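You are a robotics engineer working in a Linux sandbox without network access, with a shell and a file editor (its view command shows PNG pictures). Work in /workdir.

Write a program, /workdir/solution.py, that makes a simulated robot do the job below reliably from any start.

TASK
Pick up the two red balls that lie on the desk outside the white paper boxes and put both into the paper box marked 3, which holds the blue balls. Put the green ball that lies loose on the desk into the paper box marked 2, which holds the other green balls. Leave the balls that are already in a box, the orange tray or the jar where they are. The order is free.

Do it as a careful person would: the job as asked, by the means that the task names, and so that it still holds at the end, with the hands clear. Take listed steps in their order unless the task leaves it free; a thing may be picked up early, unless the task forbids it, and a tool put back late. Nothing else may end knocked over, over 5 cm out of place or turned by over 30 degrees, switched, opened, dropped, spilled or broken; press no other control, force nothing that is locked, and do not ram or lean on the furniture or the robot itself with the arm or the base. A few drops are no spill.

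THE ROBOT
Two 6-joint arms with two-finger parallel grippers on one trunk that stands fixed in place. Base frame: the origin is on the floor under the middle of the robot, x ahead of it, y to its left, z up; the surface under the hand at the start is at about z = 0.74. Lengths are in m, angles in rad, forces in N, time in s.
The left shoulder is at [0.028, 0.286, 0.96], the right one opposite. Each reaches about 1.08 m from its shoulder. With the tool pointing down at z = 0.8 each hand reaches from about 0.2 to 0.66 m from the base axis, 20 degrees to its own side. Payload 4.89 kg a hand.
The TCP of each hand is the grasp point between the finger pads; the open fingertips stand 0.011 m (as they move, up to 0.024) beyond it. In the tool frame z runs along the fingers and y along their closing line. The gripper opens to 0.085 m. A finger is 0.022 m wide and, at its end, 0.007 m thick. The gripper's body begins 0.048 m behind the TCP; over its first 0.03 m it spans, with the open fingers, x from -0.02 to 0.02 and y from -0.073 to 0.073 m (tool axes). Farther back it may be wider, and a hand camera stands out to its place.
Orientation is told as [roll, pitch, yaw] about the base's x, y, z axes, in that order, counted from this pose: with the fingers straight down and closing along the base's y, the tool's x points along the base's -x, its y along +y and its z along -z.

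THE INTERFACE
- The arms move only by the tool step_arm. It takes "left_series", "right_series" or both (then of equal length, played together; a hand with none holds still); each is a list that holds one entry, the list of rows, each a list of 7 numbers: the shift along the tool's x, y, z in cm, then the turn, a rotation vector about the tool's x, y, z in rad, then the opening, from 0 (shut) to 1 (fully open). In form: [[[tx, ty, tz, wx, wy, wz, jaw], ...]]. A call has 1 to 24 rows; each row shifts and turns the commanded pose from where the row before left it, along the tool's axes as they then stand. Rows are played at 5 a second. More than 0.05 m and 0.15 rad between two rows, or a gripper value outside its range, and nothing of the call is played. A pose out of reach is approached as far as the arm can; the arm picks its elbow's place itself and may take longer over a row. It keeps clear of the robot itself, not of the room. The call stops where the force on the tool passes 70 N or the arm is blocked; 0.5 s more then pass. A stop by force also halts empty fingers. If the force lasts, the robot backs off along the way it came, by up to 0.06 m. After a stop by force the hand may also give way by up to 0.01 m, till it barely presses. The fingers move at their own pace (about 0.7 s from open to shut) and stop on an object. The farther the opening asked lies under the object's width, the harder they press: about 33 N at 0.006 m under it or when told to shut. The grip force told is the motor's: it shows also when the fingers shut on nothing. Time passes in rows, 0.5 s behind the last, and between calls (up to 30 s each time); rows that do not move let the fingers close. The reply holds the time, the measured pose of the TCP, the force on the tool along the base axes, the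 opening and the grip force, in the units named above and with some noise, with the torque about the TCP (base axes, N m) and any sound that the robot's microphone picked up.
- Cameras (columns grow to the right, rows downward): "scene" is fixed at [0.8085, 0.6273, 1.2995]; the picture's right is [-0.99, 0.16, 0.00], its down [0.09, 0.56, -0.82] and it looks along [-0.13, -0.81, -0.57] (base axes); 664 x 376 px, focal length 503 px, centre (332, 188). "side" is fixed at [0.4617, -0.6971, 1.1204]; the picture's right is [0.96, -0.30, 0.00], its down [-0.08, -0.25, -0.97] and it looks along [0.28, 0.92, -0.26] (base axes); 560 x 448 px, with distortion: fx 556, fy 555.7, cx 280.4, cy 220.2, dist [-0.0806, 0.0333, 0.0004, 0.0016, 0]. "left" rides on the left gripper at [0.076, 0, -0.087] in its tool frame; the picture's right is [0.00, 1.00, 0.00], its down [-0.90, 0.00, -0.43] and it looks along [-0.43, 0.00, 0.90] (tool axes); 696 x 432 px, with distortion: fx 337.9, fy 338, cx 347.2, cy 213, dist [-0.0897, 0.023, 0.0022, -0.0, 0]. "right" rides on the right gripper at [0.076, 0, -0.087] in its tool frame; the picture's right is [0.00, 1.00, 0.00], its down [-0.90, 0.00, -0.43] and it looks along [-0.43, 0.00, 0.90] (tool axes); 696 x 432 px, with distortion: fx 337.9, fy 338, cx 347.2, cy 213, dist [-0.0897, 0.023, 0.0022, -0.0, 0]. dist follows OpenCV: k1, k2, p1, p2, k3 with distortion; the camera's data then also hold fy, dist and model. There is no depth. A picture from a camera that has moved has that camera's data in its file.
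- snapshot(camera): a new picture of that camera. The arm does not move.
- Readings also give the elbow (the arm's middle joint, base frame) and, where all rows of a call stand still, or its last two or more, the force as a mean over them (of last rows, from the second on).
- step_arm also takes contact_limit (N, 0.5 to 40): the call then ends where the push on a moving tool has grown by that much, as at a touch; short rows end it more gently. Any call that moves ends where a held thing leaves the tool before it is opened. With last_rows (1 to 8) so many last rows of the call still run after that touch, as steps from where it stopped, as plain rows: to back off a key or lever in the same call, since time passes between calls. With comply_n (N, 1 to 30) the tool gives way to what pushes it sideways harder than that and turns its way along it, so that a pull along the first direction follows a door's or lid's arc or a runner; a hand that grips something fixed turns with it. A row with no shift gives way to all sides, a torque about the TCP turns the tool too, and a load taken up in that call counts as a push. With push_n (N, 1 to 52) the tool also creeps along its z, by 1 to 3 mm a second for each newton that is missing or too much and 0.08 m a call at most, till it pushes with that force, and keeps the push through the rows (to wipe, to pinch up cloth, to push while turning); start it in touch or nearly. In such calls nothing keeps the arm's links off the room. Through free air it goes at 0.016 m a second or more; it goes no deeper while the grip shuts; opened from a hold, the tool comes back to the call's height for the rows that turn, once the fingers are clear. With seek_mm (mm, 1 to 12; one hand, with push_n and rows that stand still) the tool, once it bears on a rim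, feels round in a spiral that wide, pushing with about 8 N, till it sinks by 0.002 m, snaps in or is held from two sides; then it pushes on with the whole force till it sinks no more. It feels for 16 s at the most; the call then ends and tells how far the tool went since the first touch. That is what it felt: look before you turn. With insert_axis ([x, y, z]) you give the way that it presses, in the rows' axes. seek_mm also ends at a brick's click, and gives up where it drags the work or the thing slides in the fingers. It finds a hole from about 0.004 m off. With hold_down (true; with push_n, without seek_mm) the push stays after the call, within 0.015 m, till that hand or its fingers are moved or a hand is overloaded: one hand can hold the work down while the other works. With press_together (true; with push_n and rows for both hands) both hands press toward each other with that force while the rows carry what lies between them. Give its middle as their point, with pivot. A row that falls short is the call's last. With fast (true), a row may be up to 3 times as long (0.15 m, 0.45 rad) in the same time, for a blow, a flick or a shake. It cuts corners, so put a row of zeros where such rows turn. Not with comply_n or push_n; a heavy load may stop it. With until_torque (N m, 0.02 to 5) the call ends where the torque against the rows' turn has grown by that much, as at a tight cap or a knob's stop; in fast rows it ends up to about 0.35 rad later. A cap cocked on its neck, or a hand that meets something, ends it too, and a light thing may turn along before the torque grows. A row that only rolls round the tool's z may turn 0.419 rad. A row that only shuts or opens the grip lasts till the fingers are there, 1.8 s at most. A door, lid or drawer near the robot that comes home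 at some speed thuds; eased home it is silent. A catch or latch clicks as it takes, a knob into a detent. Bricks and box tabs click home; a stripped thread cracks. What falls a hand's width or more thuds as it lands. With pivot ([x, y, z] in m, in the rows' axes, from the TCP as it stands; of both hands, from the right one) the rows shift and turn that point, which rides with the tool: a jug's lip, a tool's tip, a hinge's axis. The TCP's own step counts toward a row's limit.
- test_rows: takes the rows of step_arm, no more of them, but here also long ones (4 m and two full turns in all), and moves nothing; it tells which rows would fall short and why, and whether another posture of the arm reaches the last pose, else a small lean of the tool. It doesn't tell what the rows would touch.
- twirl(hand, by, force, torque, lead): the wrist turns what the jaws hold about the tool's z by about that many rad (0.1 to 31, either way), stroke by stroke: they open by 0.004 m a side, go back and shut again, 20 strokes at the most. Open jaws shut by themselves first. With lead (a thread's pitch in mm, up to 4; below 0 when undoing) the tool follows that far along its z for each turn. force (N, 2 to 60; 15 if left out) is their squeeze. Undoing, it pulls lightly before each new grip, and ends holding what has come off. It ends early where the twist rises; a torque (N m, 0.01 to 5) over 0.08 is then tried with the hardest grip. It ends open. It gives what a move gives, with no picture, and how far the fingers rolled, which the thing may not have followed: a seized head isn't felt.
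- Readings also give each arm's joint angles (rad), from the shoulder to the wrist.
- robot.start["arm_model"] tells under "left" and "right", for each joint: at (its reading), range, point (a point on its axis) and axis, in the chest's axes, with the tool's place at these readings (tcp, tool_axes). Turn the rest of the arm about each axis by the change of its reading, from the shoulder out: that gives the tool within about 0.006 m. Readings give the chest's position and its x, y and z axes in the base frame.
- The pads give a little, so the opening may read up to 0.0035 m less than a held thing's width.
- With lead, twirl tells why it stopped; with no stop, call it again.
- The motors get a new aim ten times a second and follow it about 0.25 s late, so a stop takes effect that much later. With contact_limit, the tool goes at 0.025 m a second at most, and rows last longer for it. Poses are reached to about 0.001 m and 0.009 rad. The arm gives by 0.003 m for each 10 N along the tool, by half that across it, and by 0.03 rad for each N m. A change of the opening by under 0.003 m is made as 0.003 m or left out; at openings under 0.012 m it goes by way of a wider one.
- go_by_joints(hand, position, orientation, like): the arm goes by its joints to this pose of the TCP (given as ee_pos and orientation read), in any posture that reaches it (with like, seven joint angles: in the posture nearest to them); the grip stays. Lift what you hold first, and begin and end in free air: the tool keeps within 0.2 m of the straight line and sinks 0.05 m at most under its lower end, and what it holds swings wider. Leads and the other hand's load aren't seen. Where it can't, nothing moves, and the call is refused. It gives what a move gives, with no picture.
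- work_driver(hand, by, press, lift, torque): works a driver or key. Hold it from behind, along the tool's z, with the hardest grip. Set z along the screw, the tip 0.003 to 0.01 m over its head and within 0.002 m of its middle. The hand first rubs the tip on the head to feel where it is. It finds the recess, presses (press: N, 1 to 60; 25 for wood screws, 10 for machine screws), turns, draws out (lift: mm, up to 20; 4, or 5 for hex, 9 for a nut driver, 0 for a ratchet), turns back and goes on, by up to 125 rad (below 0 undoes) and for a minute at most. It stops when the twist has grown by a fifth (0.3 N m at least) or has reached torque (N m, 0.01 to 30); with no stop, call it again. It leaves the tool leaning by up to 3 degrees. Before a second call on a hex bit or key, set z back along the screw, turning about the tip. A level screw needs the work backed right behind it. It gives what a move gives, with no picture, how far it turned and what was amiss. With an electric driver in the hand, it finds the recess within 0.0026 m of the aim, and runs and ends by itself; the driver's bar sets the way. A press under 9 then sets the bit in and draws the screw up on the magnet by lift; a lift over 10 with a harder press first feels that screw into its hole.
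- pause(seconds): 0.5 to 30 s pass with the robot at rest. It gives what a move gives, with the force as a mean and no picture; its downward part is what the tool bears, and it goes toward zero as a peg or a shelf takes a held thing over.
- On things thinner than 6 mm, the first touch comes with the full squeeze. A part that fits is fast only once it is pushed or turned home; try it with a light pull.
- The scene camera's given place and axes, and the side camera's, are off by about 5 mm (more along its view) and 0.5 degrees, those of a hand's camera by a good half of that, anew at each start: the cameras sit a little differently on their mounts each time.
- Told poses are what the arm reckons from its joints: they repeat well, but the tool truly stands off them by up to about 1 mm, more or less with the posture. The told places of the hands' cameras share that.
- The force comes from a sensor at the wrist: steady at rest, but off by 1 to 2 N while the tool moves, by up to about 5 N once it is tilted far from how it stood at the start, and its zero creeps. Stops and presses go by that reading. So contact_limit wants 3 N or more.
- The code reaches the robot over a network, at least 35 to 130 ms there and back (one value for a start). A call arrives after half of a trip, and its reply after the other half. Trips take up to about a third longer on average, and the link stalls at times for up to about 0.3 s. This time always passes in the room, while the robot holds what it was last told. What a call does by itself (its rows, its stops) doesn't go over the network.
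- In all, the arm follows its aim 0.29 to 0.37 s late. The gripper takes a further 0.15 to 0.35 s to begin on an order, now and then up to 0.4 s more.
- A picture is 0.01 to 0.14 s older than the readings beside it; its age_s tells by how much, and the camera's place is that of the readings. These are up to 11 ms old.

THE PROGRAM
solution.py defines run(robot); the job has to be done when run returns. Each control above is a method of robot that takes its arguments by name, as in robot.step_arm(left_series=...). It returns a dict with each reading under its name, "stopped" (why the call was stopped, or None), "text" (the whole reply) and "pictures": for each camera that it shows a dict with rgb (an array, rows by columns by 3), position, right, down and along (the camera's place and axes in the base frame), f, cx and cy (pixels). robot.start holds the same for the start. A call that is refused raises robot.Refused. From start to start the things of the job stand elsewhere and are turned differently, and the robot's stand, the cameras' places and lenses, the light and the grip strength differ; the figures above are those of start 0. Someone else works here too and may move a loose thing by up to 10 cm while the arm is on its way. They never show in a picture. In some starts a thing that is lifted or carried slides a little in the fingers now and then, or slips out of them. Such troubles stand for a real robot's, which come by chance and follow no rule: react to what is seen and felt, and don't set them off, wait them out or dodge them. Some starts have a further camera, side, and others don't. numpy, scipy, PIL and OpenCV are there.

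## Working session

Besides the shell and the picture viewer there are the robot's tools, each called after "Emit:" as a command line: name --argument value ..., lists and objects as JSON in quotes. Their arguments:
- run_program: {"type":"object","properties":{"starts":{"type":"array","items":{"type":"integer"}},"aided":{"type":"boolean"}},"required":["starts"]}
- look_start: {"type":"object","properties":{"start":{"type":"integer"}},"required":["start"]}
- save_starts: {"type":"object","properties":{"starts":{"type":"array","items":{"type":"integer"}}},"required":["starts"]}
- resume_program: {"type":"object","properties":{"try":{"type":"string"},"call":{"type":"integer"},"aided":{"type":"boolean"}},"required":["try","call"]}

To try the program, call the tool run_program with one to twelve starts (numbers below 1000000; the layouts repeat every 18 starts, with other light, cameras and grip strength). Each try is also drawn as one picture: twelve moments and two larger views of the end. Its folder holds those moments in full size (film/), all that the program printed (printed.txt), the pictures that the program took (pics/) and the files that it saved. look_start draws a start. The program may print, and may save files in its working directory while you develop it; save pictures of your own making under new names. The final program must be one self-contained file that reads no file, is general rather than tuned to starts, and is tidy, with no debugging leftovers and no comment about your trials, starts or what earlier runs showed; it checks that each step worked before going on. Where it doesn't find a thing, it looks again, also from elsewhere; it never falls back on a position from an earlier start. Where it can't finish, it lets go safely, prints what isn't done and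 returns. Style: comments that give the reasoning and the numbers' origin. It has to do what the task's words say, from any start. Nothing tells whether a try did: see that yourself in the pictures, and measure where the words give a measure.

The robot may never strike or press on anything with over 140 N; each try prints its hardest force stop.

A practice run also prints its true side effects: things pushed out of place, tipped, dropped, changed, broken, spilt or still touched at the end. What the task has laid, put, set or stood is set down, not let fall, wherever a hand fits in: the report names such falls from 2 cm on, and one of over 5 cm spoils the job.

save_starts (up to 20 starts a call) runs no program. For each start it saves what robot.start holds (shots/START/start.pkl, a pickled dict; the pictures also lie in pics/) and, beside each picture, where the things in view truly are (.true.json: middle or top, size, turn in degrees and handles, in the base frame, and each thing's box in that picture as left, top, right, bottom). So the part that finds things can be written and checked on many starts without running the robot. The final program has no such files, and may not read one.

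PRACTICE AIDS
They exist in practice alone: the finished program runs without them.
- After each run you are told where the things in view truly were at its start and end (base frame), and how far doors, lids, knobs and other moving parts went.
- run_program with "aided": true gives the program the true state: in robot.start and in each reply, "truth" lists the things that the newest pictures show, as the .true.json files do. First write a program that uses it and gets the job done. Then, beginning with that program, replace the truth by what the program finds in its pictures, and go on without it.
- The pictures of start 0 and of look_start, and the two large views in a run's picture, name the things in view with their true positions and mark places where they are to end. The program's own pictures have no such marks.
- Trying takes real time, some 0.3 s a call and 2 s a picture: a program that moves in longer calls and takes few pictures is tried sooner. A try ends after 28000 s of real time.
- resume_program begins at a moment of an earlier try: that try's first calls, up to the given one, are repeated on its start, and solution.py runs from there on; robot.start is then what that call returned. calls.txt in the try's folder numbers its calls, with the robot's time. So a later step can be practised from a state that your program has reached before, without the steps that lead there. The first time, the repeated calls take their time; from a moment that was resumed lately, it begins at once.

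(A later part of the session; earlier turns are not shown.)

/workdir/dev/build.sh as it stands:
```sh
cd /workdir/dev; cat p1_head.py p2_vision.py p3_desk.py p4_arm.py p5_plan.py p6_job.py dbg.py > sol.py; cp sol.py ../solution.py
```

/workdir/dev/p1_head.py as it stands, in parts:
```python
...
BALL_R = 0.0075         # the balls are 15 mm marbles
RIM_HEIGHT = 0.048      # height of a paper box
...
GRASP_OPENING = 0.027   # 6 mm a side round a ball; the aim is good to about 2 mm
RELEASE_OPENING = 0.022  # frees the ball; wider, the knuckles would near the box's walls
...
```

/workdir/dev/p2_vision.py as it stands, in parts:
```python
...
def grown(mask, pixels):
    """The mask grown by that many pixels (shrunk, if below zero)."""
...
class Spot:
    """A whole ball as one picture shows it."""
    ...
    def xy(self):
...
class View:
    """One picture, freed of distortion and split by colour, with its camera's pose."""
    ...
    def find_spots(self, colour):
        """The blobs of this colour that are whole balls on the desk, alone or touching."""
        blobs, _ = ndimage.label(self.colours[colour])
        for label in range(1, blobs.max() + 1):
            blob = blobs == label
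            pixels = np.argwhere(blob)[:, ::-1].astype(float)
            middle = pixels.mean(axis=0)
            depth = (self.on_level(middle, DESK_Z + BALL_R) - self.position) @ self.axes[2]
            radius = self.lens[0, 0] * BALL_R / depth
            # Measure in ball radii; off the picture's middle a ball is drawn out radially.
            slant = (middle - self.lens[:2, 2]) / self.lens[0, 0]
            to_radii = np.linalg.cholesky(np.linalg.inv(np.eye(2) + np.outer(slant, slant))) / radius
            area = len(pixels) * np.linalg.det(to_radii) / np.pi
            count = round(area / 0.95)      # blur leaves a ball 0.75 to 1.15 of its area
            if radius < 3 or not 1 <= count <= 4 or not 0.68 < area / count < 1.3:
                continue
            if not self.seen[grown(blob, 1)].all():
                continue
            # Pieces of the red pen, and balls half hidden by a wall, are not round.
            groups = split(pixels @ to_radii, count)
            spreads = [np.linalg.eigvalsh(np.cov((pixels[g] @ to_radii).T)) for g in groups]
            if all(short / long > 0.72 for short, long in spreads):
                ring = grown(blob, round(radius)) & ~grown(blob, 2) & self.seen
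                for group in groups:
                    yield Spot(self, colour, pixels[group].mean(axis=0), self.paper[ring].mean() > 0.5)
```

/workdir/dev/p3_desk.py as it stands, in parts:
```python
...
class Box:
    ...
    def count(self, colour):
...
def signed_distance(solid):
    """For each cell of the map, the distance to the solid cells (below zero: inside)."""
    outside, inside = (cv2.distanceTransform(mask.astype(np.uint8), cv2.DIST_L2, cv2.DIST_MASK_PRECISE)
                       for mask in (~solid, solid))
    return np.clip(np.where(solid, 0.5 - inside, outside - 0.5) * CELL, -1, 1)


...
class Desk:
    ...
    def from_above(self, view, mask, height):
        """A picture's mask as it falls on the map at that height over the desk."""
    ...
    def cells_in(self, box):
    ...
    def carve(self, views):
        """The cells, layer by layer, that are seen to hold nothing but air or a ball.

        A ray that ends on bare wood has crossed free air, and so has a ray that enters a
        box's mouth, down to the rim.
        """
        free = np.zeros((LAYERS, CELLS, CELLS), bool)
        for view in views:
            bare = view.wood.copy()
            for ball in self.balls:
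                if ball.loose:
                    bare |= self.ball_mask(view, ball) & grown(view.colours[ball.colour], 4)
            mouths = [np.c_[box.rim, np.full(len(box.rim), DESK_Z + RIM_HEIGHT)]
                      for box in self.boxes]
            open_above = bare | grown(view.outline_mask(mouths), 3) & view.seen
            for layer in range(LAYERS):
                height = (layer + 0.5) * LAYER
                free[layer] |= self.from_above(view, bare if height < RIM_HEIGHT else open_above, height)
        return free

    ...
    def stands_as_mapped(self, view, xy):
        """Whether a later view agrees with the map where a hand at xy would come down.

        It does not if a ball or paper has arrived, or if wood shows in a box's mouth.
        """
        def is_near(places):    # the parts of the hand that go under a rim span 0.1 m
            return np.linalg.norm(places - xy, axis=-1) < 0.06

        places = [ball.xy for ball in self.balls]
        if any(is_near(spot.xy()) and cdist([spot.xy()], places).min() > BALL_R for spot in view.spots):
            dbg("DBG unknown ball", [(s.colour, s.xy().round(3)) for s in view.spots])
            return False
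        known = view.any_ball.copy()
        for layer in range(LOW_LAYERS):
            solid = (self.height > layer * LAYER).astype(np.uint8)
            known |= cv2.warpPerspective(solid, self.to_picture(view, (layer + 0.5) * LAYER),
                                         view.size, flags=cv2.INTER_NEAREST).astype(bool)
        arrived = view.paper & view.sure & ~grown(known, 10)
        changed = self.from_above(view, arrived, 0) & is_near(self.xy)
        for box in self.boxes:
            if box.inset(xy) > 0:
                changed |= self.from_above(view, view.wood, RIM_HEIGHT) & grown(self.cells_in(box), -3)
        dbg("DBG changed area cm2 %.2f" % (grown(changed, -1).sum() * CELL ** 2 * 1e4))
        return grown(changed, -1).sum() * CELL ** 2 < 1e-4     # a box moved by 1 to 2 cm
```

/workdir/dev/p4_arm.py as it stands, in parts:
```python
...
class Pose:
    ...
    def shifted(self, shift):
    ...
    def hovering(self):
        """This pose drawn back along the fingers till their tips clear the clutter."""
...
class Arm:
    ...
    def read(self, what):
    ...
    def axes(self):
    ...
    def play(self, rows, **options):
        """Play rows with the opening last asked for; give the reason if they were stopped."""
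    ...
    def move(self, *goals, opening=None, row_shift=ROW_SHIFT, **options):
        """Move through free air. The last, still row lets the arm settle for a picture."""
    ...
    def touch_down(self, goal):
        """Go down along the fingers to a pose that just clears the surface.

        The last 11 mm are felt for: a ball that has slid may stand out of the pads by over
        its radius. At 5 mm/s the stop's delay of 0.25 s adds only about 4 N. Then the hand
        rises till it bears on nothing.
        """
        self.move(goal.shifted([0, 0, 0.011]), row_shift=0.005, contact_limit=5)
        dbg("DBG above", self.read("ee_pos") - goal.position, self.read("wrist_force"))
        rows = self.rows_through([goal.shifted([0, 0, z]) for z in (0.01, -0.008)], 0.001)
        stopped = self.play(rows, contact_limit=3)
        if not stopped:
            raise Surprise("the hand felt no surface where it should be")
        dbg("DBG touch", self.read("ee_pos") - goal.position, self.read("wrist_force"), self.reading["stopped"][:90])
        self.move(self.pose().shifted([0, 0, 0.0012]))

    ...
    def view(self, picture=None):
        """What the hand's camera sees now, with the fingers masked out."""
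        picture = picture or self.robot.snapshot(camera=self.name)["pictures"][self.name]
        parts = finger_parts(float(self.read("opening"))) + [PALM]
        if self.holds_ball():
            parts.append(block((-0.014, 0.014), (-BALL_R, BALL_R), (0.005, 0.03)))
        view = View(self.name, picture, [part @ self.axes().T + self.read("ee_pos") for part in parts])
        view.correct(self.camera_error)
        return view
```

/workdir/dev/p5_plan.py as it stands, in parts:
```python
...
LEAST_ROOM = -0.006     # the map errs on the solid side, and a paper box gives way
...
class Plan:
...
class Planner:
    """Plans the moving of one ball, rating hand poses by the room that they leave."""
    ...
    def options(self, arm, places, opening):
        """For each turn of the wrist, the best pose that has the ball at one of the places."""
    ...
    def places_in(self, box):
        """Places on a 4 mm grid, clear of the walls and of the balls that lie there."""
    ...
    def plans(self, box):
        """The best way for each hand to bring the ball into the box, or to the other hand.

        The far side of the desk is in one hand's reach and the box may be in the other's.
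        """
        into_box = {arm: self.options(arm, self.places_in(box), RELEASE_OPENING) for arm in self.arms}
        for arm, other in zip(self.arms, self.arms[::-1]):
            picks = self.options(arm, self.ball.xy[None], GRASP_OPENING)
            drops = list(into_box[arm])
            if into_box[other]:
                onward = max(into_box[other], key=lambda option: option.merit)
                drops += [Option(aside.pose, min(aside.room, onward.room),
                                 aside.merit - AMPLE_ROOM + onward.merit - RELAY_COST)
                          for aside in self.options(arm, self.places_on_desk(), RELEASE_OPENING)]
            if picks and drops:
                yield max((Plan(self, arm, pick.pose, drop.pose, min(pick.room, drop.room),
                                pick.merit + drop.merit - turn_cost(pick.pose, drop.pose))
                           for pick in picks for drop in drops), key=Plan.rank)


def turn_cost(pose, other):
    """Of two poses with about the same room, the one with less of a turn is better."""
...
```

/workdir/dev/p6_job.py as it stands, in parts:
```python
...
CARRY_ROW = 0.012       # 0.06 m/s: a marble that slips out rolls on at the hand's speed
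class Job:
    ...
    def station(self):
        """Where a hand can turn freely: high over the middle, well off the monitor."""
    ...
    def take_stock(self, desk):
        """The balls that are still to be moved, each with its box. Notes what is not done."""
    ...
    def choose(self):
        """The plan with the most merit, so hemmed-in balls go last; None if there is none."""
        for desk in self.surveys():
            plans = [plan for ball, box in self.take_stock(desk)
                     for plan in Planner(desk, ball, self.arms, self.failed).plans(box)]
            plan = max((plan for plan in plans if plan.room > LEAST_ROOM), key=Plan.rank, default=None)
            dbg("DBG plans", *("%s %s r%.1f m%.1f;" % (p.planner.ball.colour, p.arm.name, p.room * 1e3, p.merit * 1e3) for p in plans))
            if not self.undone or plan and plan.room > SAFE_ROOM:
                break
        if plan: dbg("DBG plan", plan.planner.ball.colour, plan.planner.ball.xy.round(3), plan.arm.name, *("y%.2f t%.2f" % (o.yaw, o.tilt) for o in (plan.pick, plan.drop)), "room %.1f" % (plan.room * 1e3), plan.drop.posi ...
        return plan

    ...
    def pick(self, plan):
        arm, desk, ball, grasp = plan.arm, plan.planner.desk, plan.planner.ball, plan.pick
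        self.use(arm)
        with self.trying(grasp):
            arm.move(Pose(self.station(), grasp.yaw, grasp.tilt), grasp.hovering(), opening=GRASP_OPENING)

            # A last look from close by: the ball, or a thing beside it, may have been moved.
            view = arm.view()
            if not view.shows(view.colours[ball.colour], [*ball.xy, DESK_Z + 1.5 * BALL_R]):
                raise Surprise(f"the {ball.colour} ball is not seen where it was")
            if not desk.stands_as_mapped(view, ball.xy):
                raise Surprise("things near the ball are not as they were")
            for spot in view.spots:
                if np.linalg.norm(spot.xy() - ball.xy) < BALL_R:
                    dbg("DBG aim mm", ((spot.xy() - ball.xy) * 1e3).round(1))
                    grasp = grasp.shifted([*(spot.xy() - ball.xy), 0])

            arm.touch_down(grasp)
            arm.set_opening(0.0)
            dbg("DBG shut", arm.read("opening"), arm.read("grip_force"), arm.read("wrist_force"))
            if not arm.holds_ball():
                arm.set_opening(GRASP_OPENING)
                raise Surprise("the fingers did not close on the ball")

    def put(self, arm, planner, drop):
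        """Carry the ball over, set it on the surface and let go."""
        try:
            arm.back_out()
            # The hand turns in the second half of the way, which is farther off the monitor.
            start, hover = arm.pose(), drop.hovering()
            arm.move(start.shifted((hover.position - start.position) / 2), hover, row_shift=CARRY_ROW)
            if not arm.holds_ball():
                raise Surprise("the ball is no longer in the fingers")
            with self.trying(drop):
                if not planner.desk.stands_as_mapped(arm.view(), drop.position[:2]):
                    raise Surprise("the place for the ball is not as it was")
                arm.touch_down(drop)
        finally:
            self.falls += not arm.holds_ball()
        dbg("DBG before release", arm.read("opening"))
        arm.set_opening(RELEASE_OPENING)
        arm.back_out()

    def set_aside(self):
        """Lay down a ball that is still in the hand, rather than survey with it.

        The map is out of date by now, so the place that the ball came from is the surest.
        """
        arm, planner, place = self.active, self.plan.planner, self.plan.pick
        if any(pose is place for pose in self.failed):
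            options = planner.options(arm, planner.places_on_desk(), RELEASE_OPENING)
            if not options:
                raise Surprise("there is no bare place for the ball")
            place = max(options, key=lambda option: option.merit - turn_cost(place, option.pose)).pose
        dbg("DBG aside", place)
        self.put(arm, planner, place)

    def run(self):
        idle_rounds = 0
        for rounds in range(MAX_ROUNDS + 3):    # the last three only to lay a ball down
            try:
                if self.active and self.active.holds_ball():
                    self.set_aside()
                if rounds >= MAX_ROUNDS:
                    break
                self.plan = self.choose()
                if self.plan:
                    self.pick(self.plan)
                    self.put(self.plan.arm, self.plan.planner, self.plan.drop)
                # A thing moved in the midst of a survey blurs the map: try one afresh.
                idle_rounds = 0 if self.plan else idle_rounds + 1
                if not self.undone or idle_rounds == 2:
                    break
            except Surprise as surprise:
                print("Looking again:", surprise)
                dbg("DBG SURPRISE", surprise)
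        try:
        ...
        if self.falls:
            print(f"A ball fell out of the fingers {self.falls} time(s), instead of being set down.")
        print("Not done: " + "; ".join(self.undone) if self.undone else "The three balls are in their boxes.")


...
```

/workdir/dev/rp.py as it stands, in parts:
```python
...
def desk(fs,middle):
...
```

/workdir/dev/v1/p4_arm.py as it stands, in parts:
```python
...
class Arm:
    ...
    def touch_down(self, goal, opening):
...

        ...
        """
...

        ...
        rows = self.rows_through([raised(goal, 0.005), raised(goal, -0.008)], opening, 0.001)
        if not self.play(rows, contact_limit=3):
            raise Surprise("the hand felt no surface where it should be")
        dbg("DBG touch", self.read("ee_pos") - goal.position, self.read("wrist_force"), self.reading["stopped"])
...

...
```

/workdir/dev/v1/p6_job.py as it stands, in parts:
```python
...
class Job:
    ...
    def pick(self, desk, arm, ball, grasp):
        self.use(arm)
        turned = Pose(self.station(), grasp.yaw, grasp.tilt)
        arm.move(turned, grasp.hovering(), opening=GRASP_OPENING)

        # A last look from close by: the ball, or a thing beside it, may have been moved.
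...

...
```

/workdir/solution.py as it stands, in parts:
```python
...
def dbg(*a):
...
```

Emit:
run_program --starts '[7,11,15]'

```text
start 7: the program ran to its end; ended at 418 s after 178 calls; force stops 0; side effects: box was pushed out of place; picture: runs/015_start7/film.png
truly, at the start (base frame, m): ball middle [0.91, -0.074, 0.748], turned 54.0 degrees; paper box middle [0.886, 0.128, 0.764], turned -135.0 degrees; ball middle [0.874, -0.07, 0.748], turned -77.0 degrees; ball middle [0.911, -0.013, 0.748], turned -89.0 degrees; paper box middle [0.723, 0.063, 0.764], turned -155.0 degrees; plastic bag middle [0.634, -0.424, 0.886]; large gear wheel middle [0.622, -0.385, 0.825], turned -90.0 degrees; joining pin middle [0.725, -0.372, 0.824], turned 24.0 degrees; insulating tape roll middle [0.663, -0.252, 0.749], turned -90.0 degrees; small model wheel middle [0.725, -0.403, 0.831], turned -90.0 degrees; small gear wheel middle [0.687, -0.418, 0.825], turned -90.0 degrees; paper box middle [0.674, -0.094, 0.763], turned -145.0 degrees; whiteboard marker middle [0.692, -0.321, 0.749], turned -76.0 degrees; three-hole strut middle [0.752, -0.406, 0.826], turned -86.0 degrees; ball middle [0.642, -0.09, 0.749], turned -90.0 degrees; marker cap middle [0.746, -0.309, 0.748], turned -76.0 degrees
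truly, at the end (base frame, m): ball middle [0.881, 0.117, 0.749], turned 64.0 degrees; paper box middle [0.871, 0.138, 0.764], turned -140.0 degrees; ball middle [0.858, 0.156, 0.749], turned -79.0 degrees; ball middle [0.7, 0.107, 0.749], turned -83.0 degrees; paper box middle [0.7, 0.114, 0.764], turned -149.0 degrees; plastic bag middle [0.634, -0.424, 0.886]; large gear wheel middle [0.622, -0.385, 0.825], turned -90.0 degrees; small gear wheel middle [0.687, -0.418, 0.825], turned -90.0 degrees; small model wheel middle [0.725, -0.403, 0.831], turned -90.0 degrees; five-hole strut middle [0.644, -0.543, 0.826], turned 4.0 degrees; joining pin middle [0.743, -0.362, 0.824], turned 70.0 degrees; five-hole strut middle [0.645, -0.559, 0.826], turned 7.0 degrees; three-hole strut middle [0.752, -0.406, 0.826], turned -86.0 degrees; sorting tray middle [0.727, -0.528, 0.84], turned -86.0 degrees; five-hole strut middle [0.646, -0.575, 0.826], turned 10.0 degrees; square axle middle [0.792, -0.4, 0.834], turned -154.0 degrees
truly, parts that move: monitor input button slides from 0 (shut) to 1 (open) mm: -0 at the start, -0 to -0 on the way, -0 at the end; escape key slides from 0 (shut) to 3 (open) mm: -0 at the start, -0 to -0 on the way, -0 at the end; pen button slides from 0 (shut) to 6 (open) mm: -0 at the start, -0 to -0 on the way, -0 at the end; grave key slides from 0 (shut) to 3 (open) mm: -0 at the start, -0 to -0 on the way, -0 at the end; control key slides from 0 (shut) to 3 (open) mm: -0 at the start, -0 to -0 on the way, -0 at the end; monitor dimmer button slides from 0 (shut) to 1 (open) mm: -0 at the start, -0 to -0 on the way, -0 at the end; tab key slides from 0 (shut) to 3 (open) mm: -0 at the start, -0 to -0 on the way, -0 at the end
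Looking again: the place for the ball is not as it was
Looking again: the place for the ball is not as it was
The three balls are in their boxes.

start 11: the program ran to its end; ended at 446 s after 195 calls; force stops 0; side effects: none; picture: runs/015_start11/film.png
truly, at the start (base frame, m): ball middle [0.9, -0.027, 0.748], turned 157.0 degrees; paper box middle [0.936, 0.078, 0.764], turned -135.0 degrees; ball middle [0.942, -0.119, 0.748], turned -151.0 degrees; ball middle [0.935, -0.054, 0.748], turned 139.0 degrees; paper box middle [0.773, 0.013, 0.764], turned -155.0 degrees; plastic bag middle [0.684, -0.474, 0.886]; large gear wheel middle [0.672, -0.435, 0.825], turned -90.0 degrees; joining pin middle [0.775, -0.422, 0.824], turned 24.0 degrees; joining pin middle [0.793, -0.412, 0.824], turned 70.0 degrees; small model wheel middle [0.775, -0.453, 0.831], turned -90.0 degrees; small gear wheel middle [0.737, -0.468, 0.825], turned -90.0 degrees; three-hole strut middle [0.802, -0.456, 0.826], turned -86.0 degrees; three-hole strut middle [0.838, -0.429, 0.826], turned -8.0 degrees; insulating tape roll middle [0.713, -0.303, 0.749], turned -90.0 degrees; square axle middle [0.842, -0.451, 0.834], turned -154.0 degrees; joining pin middle [0.856, -0.434, 0.832], turned -35.0 degrees
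truly, at the end (base frame, m): ball middle [0.913, 0.091, 0.749], turned -170.0 degrees; paper box middle [0.936, 0.078, 0.764], turned -135.0 degrees; ball middle [0.956, 0.064, 0.749], turned 114.0 degrees; ball middle [0.807, 0.019, 0.749], turned -146.0 degrees; paper box middle [0.815, 0.026, 0.764], turned -146.0 degrees; plastic bag middle [0.684, -0.474, 0.886]; large gear wheel middle [0.672, -0.435, 0.825], turned -90.0 degrees; small gear wheel middle [0.737, -0.468, 0.825], turned -90.0 degrees; small model wheel middle [0.775, -0.453, 0.831], turned -90.0 degrees; insulating tape roll middle [0.713, -0.303, 0.749], turned -90.0 degrees; whiteboard marker middle [0.742, -0.371, 0.749], turned -76.0 degrees; sorting tray middle [0.777, -0.578, 0.84], turned -86.0 degrees; square axle middle [0.842, -0.451, 0.834], turned -154.0 degrees; four-hole strut middle [0.861, -0.465, 0.834], turned 7.0 degrees; parts tub middle [0.777, -0.578, 0.805], turned -86.0 degrees; bent strut middle [0.792, -0.611, 0.836], turned 91.0 degrees
truly, parts that move: pen button slides from 0 (shut) to 6 (open) mm: -0 at the start, -0 to -0 on the way, -0 at the end; escape key slides from 0 (shut) to 3 (open) mm: -0 at the start, -0 to -0 on the way, -0 at the end; grave key slides from 0 (shut) to 3 (open) mm: -0 at the start, -0 to -0 on the way, -0 at the end; monitor input button slides from 0 (shut) to 1 (open) mm: -0 at the start, -0 to -0 on the way, -0 at the end
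Looking again: the place for the ball is not as it was
The three balls are in their boxes.

start 15: the program ran to its end; ended at 481 s after 205 calls; force stops 0; side effects: none; picture: runs/015_start15/film.png
truly, at the start (base frame, m): ball middle [0.968, -0.075, 0.748], turned -67.0 degrees; paper box middle [0.936, 0.078, 0.764], turned -135.0 degrees; ball middle [0.89, -0.134, 0.748], turned 4.0 degrees; ball middle [0.951, -0.129, 0.748], turned -135.0 degrees; paper box middle [0.773, 0.013, 0.764], turned -155.0 degrees; plastic bag middle [0.684, -0.474, 0.886]; large gear wheel middle [0.672, -0.435, 0.825], turned -90.0 degrees; small gear wheel middle [0.737, -0.468, 0.825], turned -90.0 degrees; joining pin middle [0.775, -0.422, 0.824], turned 24.0 degrees; small model wheel middle [0.775, -0.453, 0.831], turned -90.0 degrees; joining pin middle [0.793, -0.412, 0.824], turned 70.0 degrees; three-hole strut middle [0.802, -0.456, 0.826], turned -86.0 degrees; three-hole strut middle [0.838, -0.429, 0.826], turned -8.0 degrees; square axle middle [0.842, -0.451, 0.834], turned -154.0 degrees; joining pin middle [0.838, -0.461, 0.829], turned 6.0 degrees; joining pin middle [0.856, -0.434, 0.832], turned -35.0 degrees
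truly, at the end (base frame, m): ball middle [0.965, 0.078, 0.749], turned -108.0 degrees; paper box middle [0.943, 0.094, 0.764], turned -140.0 degrees; ball middle [0.925, 0.12, 0.749], turned -1.0 degrees; ball middle [0.801, 0.021, 0.749], turned -136.0 degrees; paper box middle [0.807, 0.034, 0.764], turned -159.0 degrees; plastic bag middle [0.684, -0.474, 0.886]; large gear wheel middle [0.672, -0.435, 0.825], turned -90.0 degrees; small gear wheel middle [0.737, -0.468, 0.825], turned -90.0 degrees; joining pin middle [0.775, -0.422, 0.824], turned 24.0 degrees; small model wheel middle [0.775, -0.453, 0.831], turned -90.0 degrees; joining pin middle [0.793, -0.412, 0.824], turned 70.0 degrees; three-hole strut middle [0.802, -0.456, 0.826], turned -86.0 degrees; five-hole strut middle [0.695, -0.609, 0.826], turned 7.0 degrees; insulating tape roll middle [0.713, -0.303, 0.749], turned -90.0 degrees; whiteboard marker middle [0.742, -0.371, 0.749], turned -76.0 degrees; sorting tray middle [0.777, -0.578, 0.84], turned -86.0 degrees
truly, parts that move: pen button slides from 0 (shut) to 6 (open) mm: -0 at the start, -0 to -0 on the way, -0 at the end; escape key slides from 0 (shut) to 3 (open) mm: -0 at the start, -0 to -0 on the way, -0 at the end; grave key slides from 0 (shut) to 3 (open) mm: -0 at the start, -0 to -0 on the way, -0 at the end; tab key slides from 0 (shut) to 3 (open) mm: -0 at the start, -0 to -0 on the way, -0 at the end; one key slides from 0 (shut) to 3 (open) mm: -0 at the start, -0 to -0 on the way, -0 at the end; caps lock key slides from 0 (shut) to 3 (open) mm: -0 at the start, -0 to -0 on the way, -0 at the end
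Looking again: the place for the ball is not as it was
Looking again: the place for the ball is not as it was
The three balls are in their boxes.
```

```bash
cd /workdir; grep "box by" runs/015_start7/log.txt
cat > dev/final.sh <<'E'
cd /workdir/dev; cat p1_head.py p2_vision.py p3_desk.py p4_arm.py p5_plan.py p6_job.py | grep -v 'dbg(' > ../solution.py
E
cd dev; python3 - <<'E'
def sub(f,a,b):
    s=open(f).read(); assert s.count(a)==1,(f,a,s.count(a)); open(f,'w').write(s.replace(a,b))
sub('p4_arm.py','''        stopped = self.play(rows, contact_limit=3)
        if not stopped:
''','''        if not self.play(rows, contact_limit=3):
''')
sub('p2_vision.py','''            to_radii = np.linalg.cholesky(np.linalg.inv(np.eye(2) + np.outer(slant, slant))) / radius
''','''            drawn_out = np.eye(2) + np.outer(slant, slant)
            to_radii = np.linalg.cholesky(np.linalg.inv(drawn_out)) / radius
''')
sub('p2_vision.py','''                for group in groups:
                    yield Spot(self, colour, pixels[group].mean(axis=0), self.paper[ring].mean() > 0.5)
''','''                on_paper = self.paper[ring].sum() > ring.sum() / 2
                for group in groups:
                    yield Spot(self, colour, pixels[group].mean(axis=0), on_paper)
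''')
sub('p3_desk.py','''    outside, inside = (cv2.distanceTransform(mask.astype(np.uint8), cv2.DIST_L2, cv2.DIST_MASK_PRECISE)
                       for mask in (~solid, solid))
''','''    outside, inside = (cv2.distanceTransform(mask, cv2.DIST_L2, cv2.DIST_MASK_PRECISE)
                       for mask in np.uint8([~solid, solid]))
''')
sub('p3_desk.py','''                free[layer] |= self.from_above(view, bare if height < RIM_HEIGHT else open_above, height)
''','''                crossed = bare if height < RIM_HEIGHT else open_above
                free[layer] |= self.from_above(view, crossed, height)
''')
sub('p3_desk.py','''        if any(is_near(spot.xy()) and cdist([spot.xy()], places).min() > BALL_R for spot in view.spots):
''','''        if any(is_near(spot.xy()) and cdist([spot.xy()], places).min() > BALL_R
               for spot in view.spots):
''')
sub('p3_desk.py','''                changed |= self.from_above(view, view.wood, RIM_HEIGHT) & grown(self.cells_in(box), -3)
''','''                mouth = grown(self.cells_in(box), -3)
                changed |= self.from_above(view, view.wood, RIM_HEIGHT) & mouth
''')
sub('p4_arm.py','''        view = View(self.name, picture, [part @ self.axes().T + self.read("ee_pos") for part in parts])
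''','''        hand = [part @ self.axes().T + self.read("ee_pos") for part in parts]
        view = View(self.name, picture, hand)
''')
sub('p5_plan.py','''        into_box = {arm: self.options(arm, self.places_in(box), RELEASE_OPENING) for arm in self.arms}
''','''        places = self.places_in(box)
        into_box = {arm: self.options(arm, places, RELEASE_OPENING) for arm in self.arms}
''')
sub('p6_job.py','''            plans = [plan for ball, box in self.take_stock(desk)
                     for plan in Planner(desk, ball, self.arms, self.failed).plans(box)]
            plan = max((plan for plan in plans if plan.room > LEAST_ROOM), key=Plan.rank, default=None)
''','''            plans = [plan for ball, box in self.take_stock(desk)
                     for plan in Planner(desk, ball, self.arms, self.failed).plans(box)
                     if plan.room > LEAST_ROOM]
            plan = max(plans, key=Plan.rank, default=None)
''')
sub('p6_job.py','''            arm.move(Pose(self.station(), grasp.yaw, grasp.tilt), grasp.hovering(), opening=GRASP_OPENING)
''','''            turned = Pose(self.station(), grasp.yaw, grasp.tilt)
            arm.move(turned, grasp.hovering(), opening=GRASP_OPENING)
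''')
sub('p6_job.py','''            arm.move(start.shifted((hover.position - start.position) / 2), hover, row_shift=CARRY_ROW)
''','''            halfway = start.shifted((hover.position - start.position) / 2)
            arm.move(halfway, hover, row_shift=CARRY_ROW)
''')
sub('p6_job.py','''            place = max(options, key=lambda option: option.merit - turn_cost(place, option.pose)).pose
''','''            best = max(options, key=lambda option: option.merit - turn_cost(place, option.pose))
            place = best.pose
''')
sub('p6_job.py','''            print(f"A ball fell out of the fingers {self.falls} time(s), instead of being set down.")
        print("Not done: " + "; ".join(self.undone) if self.undone else "The three balls are in their boxes.")
''','''            print(f"{self.falls} time(s) a ball fell out of the fingers and was not set down.")
        if self.undone:
            print("Not done:", "; ".join(self.undone))
        else:
            print("The three balls are in their boxes.")
''')
E
sh final.sh; cd ..; awk 'length>100{print FILENAME": "FNR": "length": "$0}' solution.py; grep -nE "dbg|DBG|open\(|FAULT|start [0-9]|trial" solution.py; python3 - <<'E'
import ast,re
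s=open('/workdir/solution.py').read(); t=ast.parse(s)
names=set()
for n in ast.walk(t):
    if isinstance(n,(ast.FunctionDef,ast.ClassDef)): names.add(n.name)
    if isinstance(n,ast.Name) and isinstance(n.ctx,ast.Store): names.add(n.id)
    if isinstance(n,ast.Attribute) and isinstance(n.ctx,ast.Store): names.add(n.attr)
    if isinstance(n,ast.alias): names.add(n.asname or n.name)
    if isinstance(n,ast.arg): names.add(n.arg)
print([n for n in names if len(re.findall(r'\b'+re.escape(n)+r'\b',s))<2])
print(len(s.splitlines()))
E
sed -n '/^# The job/,$p' solution.py | sed -n '100,215p'; tail -c 60 solution.py | cat -A | tail -4
```

```text
FAULT box by [-0.0276  0.0425]
FAULT box by [-0.0173  0.012 ]
solution.py: 898: 102:             outside = [ball for ball in desk.balls if ball.colour == colour and ball not in box.balls]
[]
1018
            if box is None:
                self.undone.append(f"the box with the {mark} balls was not found")
                continue
            short = self.wanted.setdefault(colour, box.count(colour) + number) - box.count(colour)
            outside = [ball for ball in desk.balls if ball.colour == colour and ball not in box.balls]
            balls = [ball for ball in outside if ball.loose]
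            boxed = [ball for ball in outside if not ball.loose]
            if len(balls) < short and colour in self.residents:
                # A ball is missing: it may have slipped into another box.
                balls += newcomers(boxed, self.residents[colour])[:short - len(balls)]
            else:
                self.residents[colour] = [ball.xy for ball in boxed]
            if balls or short > 0:
                self.undone.append(f"{max(short, len(balls))} {colour} still to go "
                                   f"into the box with the {mark} balls")
            moves += [(ball, box) for ball in balls]
        return moves

    def choose(self):
        """The plan with the most merit, so hemmed-in balls go last; None if there is none."""
        for desk in self.surveys():
            plans = [plan for ball, box in self.take_stock(desk)
                     for plan in Planner(desk, ball, self.arms, self.failed).plans(box)
                     if plan.room > LEAST_ROOM]
            plan = max(plans, key=Plan.rank, default=None)
            if not self.undone or plan and plan.room > SAFE_ROOM:
                break
        return plan

    @contextmanager
    def trying(self, pose):
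        """Remembers a pose at which something went wrong."""
        self.failed.append(pose)
        yield
        self.failed.pop()

    def pick(self, plan):
        arm, desk, ball, grasp = plan.arm, plan.planner.desk, plan.planner.ball, plan.pick
        self.use(arm)
        with self.trying(grasp):
            turned = Pose(self.station(), grasp.yaw, grasp.tilt)
            arm.move(turned, grasp.hovering(), opening=GRASP_OPENING)

            # A last look from close by: the ball, or a thing beside it, may have been moved.
            view = arm.view()
            if not view.shows(view.colours[ball.colour], [*ball.xy, DESK_Z + 1.5 * BALL_R]):
                raise Surprise(f"the {ball.colour} ball is not seen where it was")
            if not desk.stands_as_mapped(view, ball.xy):
                raise Surprise("things near the ball are not as they were")
            for spot in view.spots:
                if np.linalg.norm(spot.xy() - ball.xy) < BALL_R:
                    grasp = grasp.shifted([*(spot.xy() - ball.xy), 0])

            arm.touch_down(grasp)
            arm.set_opening(0.0)
            if not arm.holds_ball():
                arm.set_opening(GRASP_OPENING)
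                raise Surprise("the fingers did not close on the ball")

    def put(self, arm, planner, drop):
        """Carry the ball over, set it on the surface and let go."""
        try:
            arm.back_out()
            # The hand turns in the second half of the way, which is farther off the monitor.
            start, hover = arm.pose(), drop.hovering()
            halfway = start.shifted((hover.position - start.position) / 2)
            arm.move(halfway, hover, row_shift=CARRY_ROW)
            if not arm.holds_ball():
                raise Surprise("the ball is no longer in the fingers")
            with self.trying(drop):
                if not planner.desk.stands_as_mapped(arm.view(), drop.position[:2]):
                    raise Surprise("the place for the ball is not as it was")
                arm.touch_down(drop)
        finally:
            self.falls += not arm.holds_ball()
        arm.set_opening(RELEASE_OPENING)
        arm.back_out()

    def set_aside(self):
        """Lay down a ball that is still in the hand, rather than survey with it.

        The map is out of date by now, so the place that the ball came from is the surest.
        """
        arm, planner, place = self.active, self.plan.planner, self.plan.pick
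        if any(pose is place for pose in self.failed):
            options = planner.options(arm, planner.places_on_desk(), RELEASE_OPENING)
            if not options:
                raise Surprise("there is no bare place for the ball")
            best = max(options, key=lambda option: option.merit - turn_cost(place, option.pose))
            place = best.pose
        self.put(arm, planner, place)

    def run(self):
        idle_rounds = 0
        for rounds in range(MAX_ROUNDS + 3):    # the last three only to lay a ball down
            try:
                if self.active and self.active.holds_ball():
                    self.set_aside()
                if rounds >= MAX_ROUNDS:
                    break
                self.plan = self.choose()
                if self.plan:
                    self.pick(self.plan)
                    self.put(self.plan.arm, self.plan.planner, self.plan.drop)
                # A thing moved in the midst of a survey blurs the map: try one afresh.
                idle_rounds = 0 if self.plan else idle_rounds + 1
                if not self.undone or idle_rounds == 2:
                    break
            except Surprise as surprise:
                print("Looking again:", surprise)
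        try:
            if self.active:
                self.park(self.active)
        except Surprise as surprise:
            self.undone.append(str(surprise))
        if self.falls:
$
$
def run(robot):$
    Job(robot).run()$
```

```bash
cd /workdir/dev; python3 - <<'E'
def sub(f,a,b):
    s=open(f).read(); assert s.count(a)==1,(f,a,s.count(a)); open(f,'w').write(s.replace(a,b))
sub('p6_job.py','''            outside = [ball for ball in desk.balls if ball.colour == colour and ball not in box.balls]
''','''            outside = [ball for ball in desk.balls
                       if ball.colour == colour and ball not in box.balls]
''')
E
sh final.sh; cd ..; python3 -c "import solution"; grep -c dbg solution.py; md5sum solution.py
```

```text
0
c53312e3849221d1f877770109329d6c  solution.py
```

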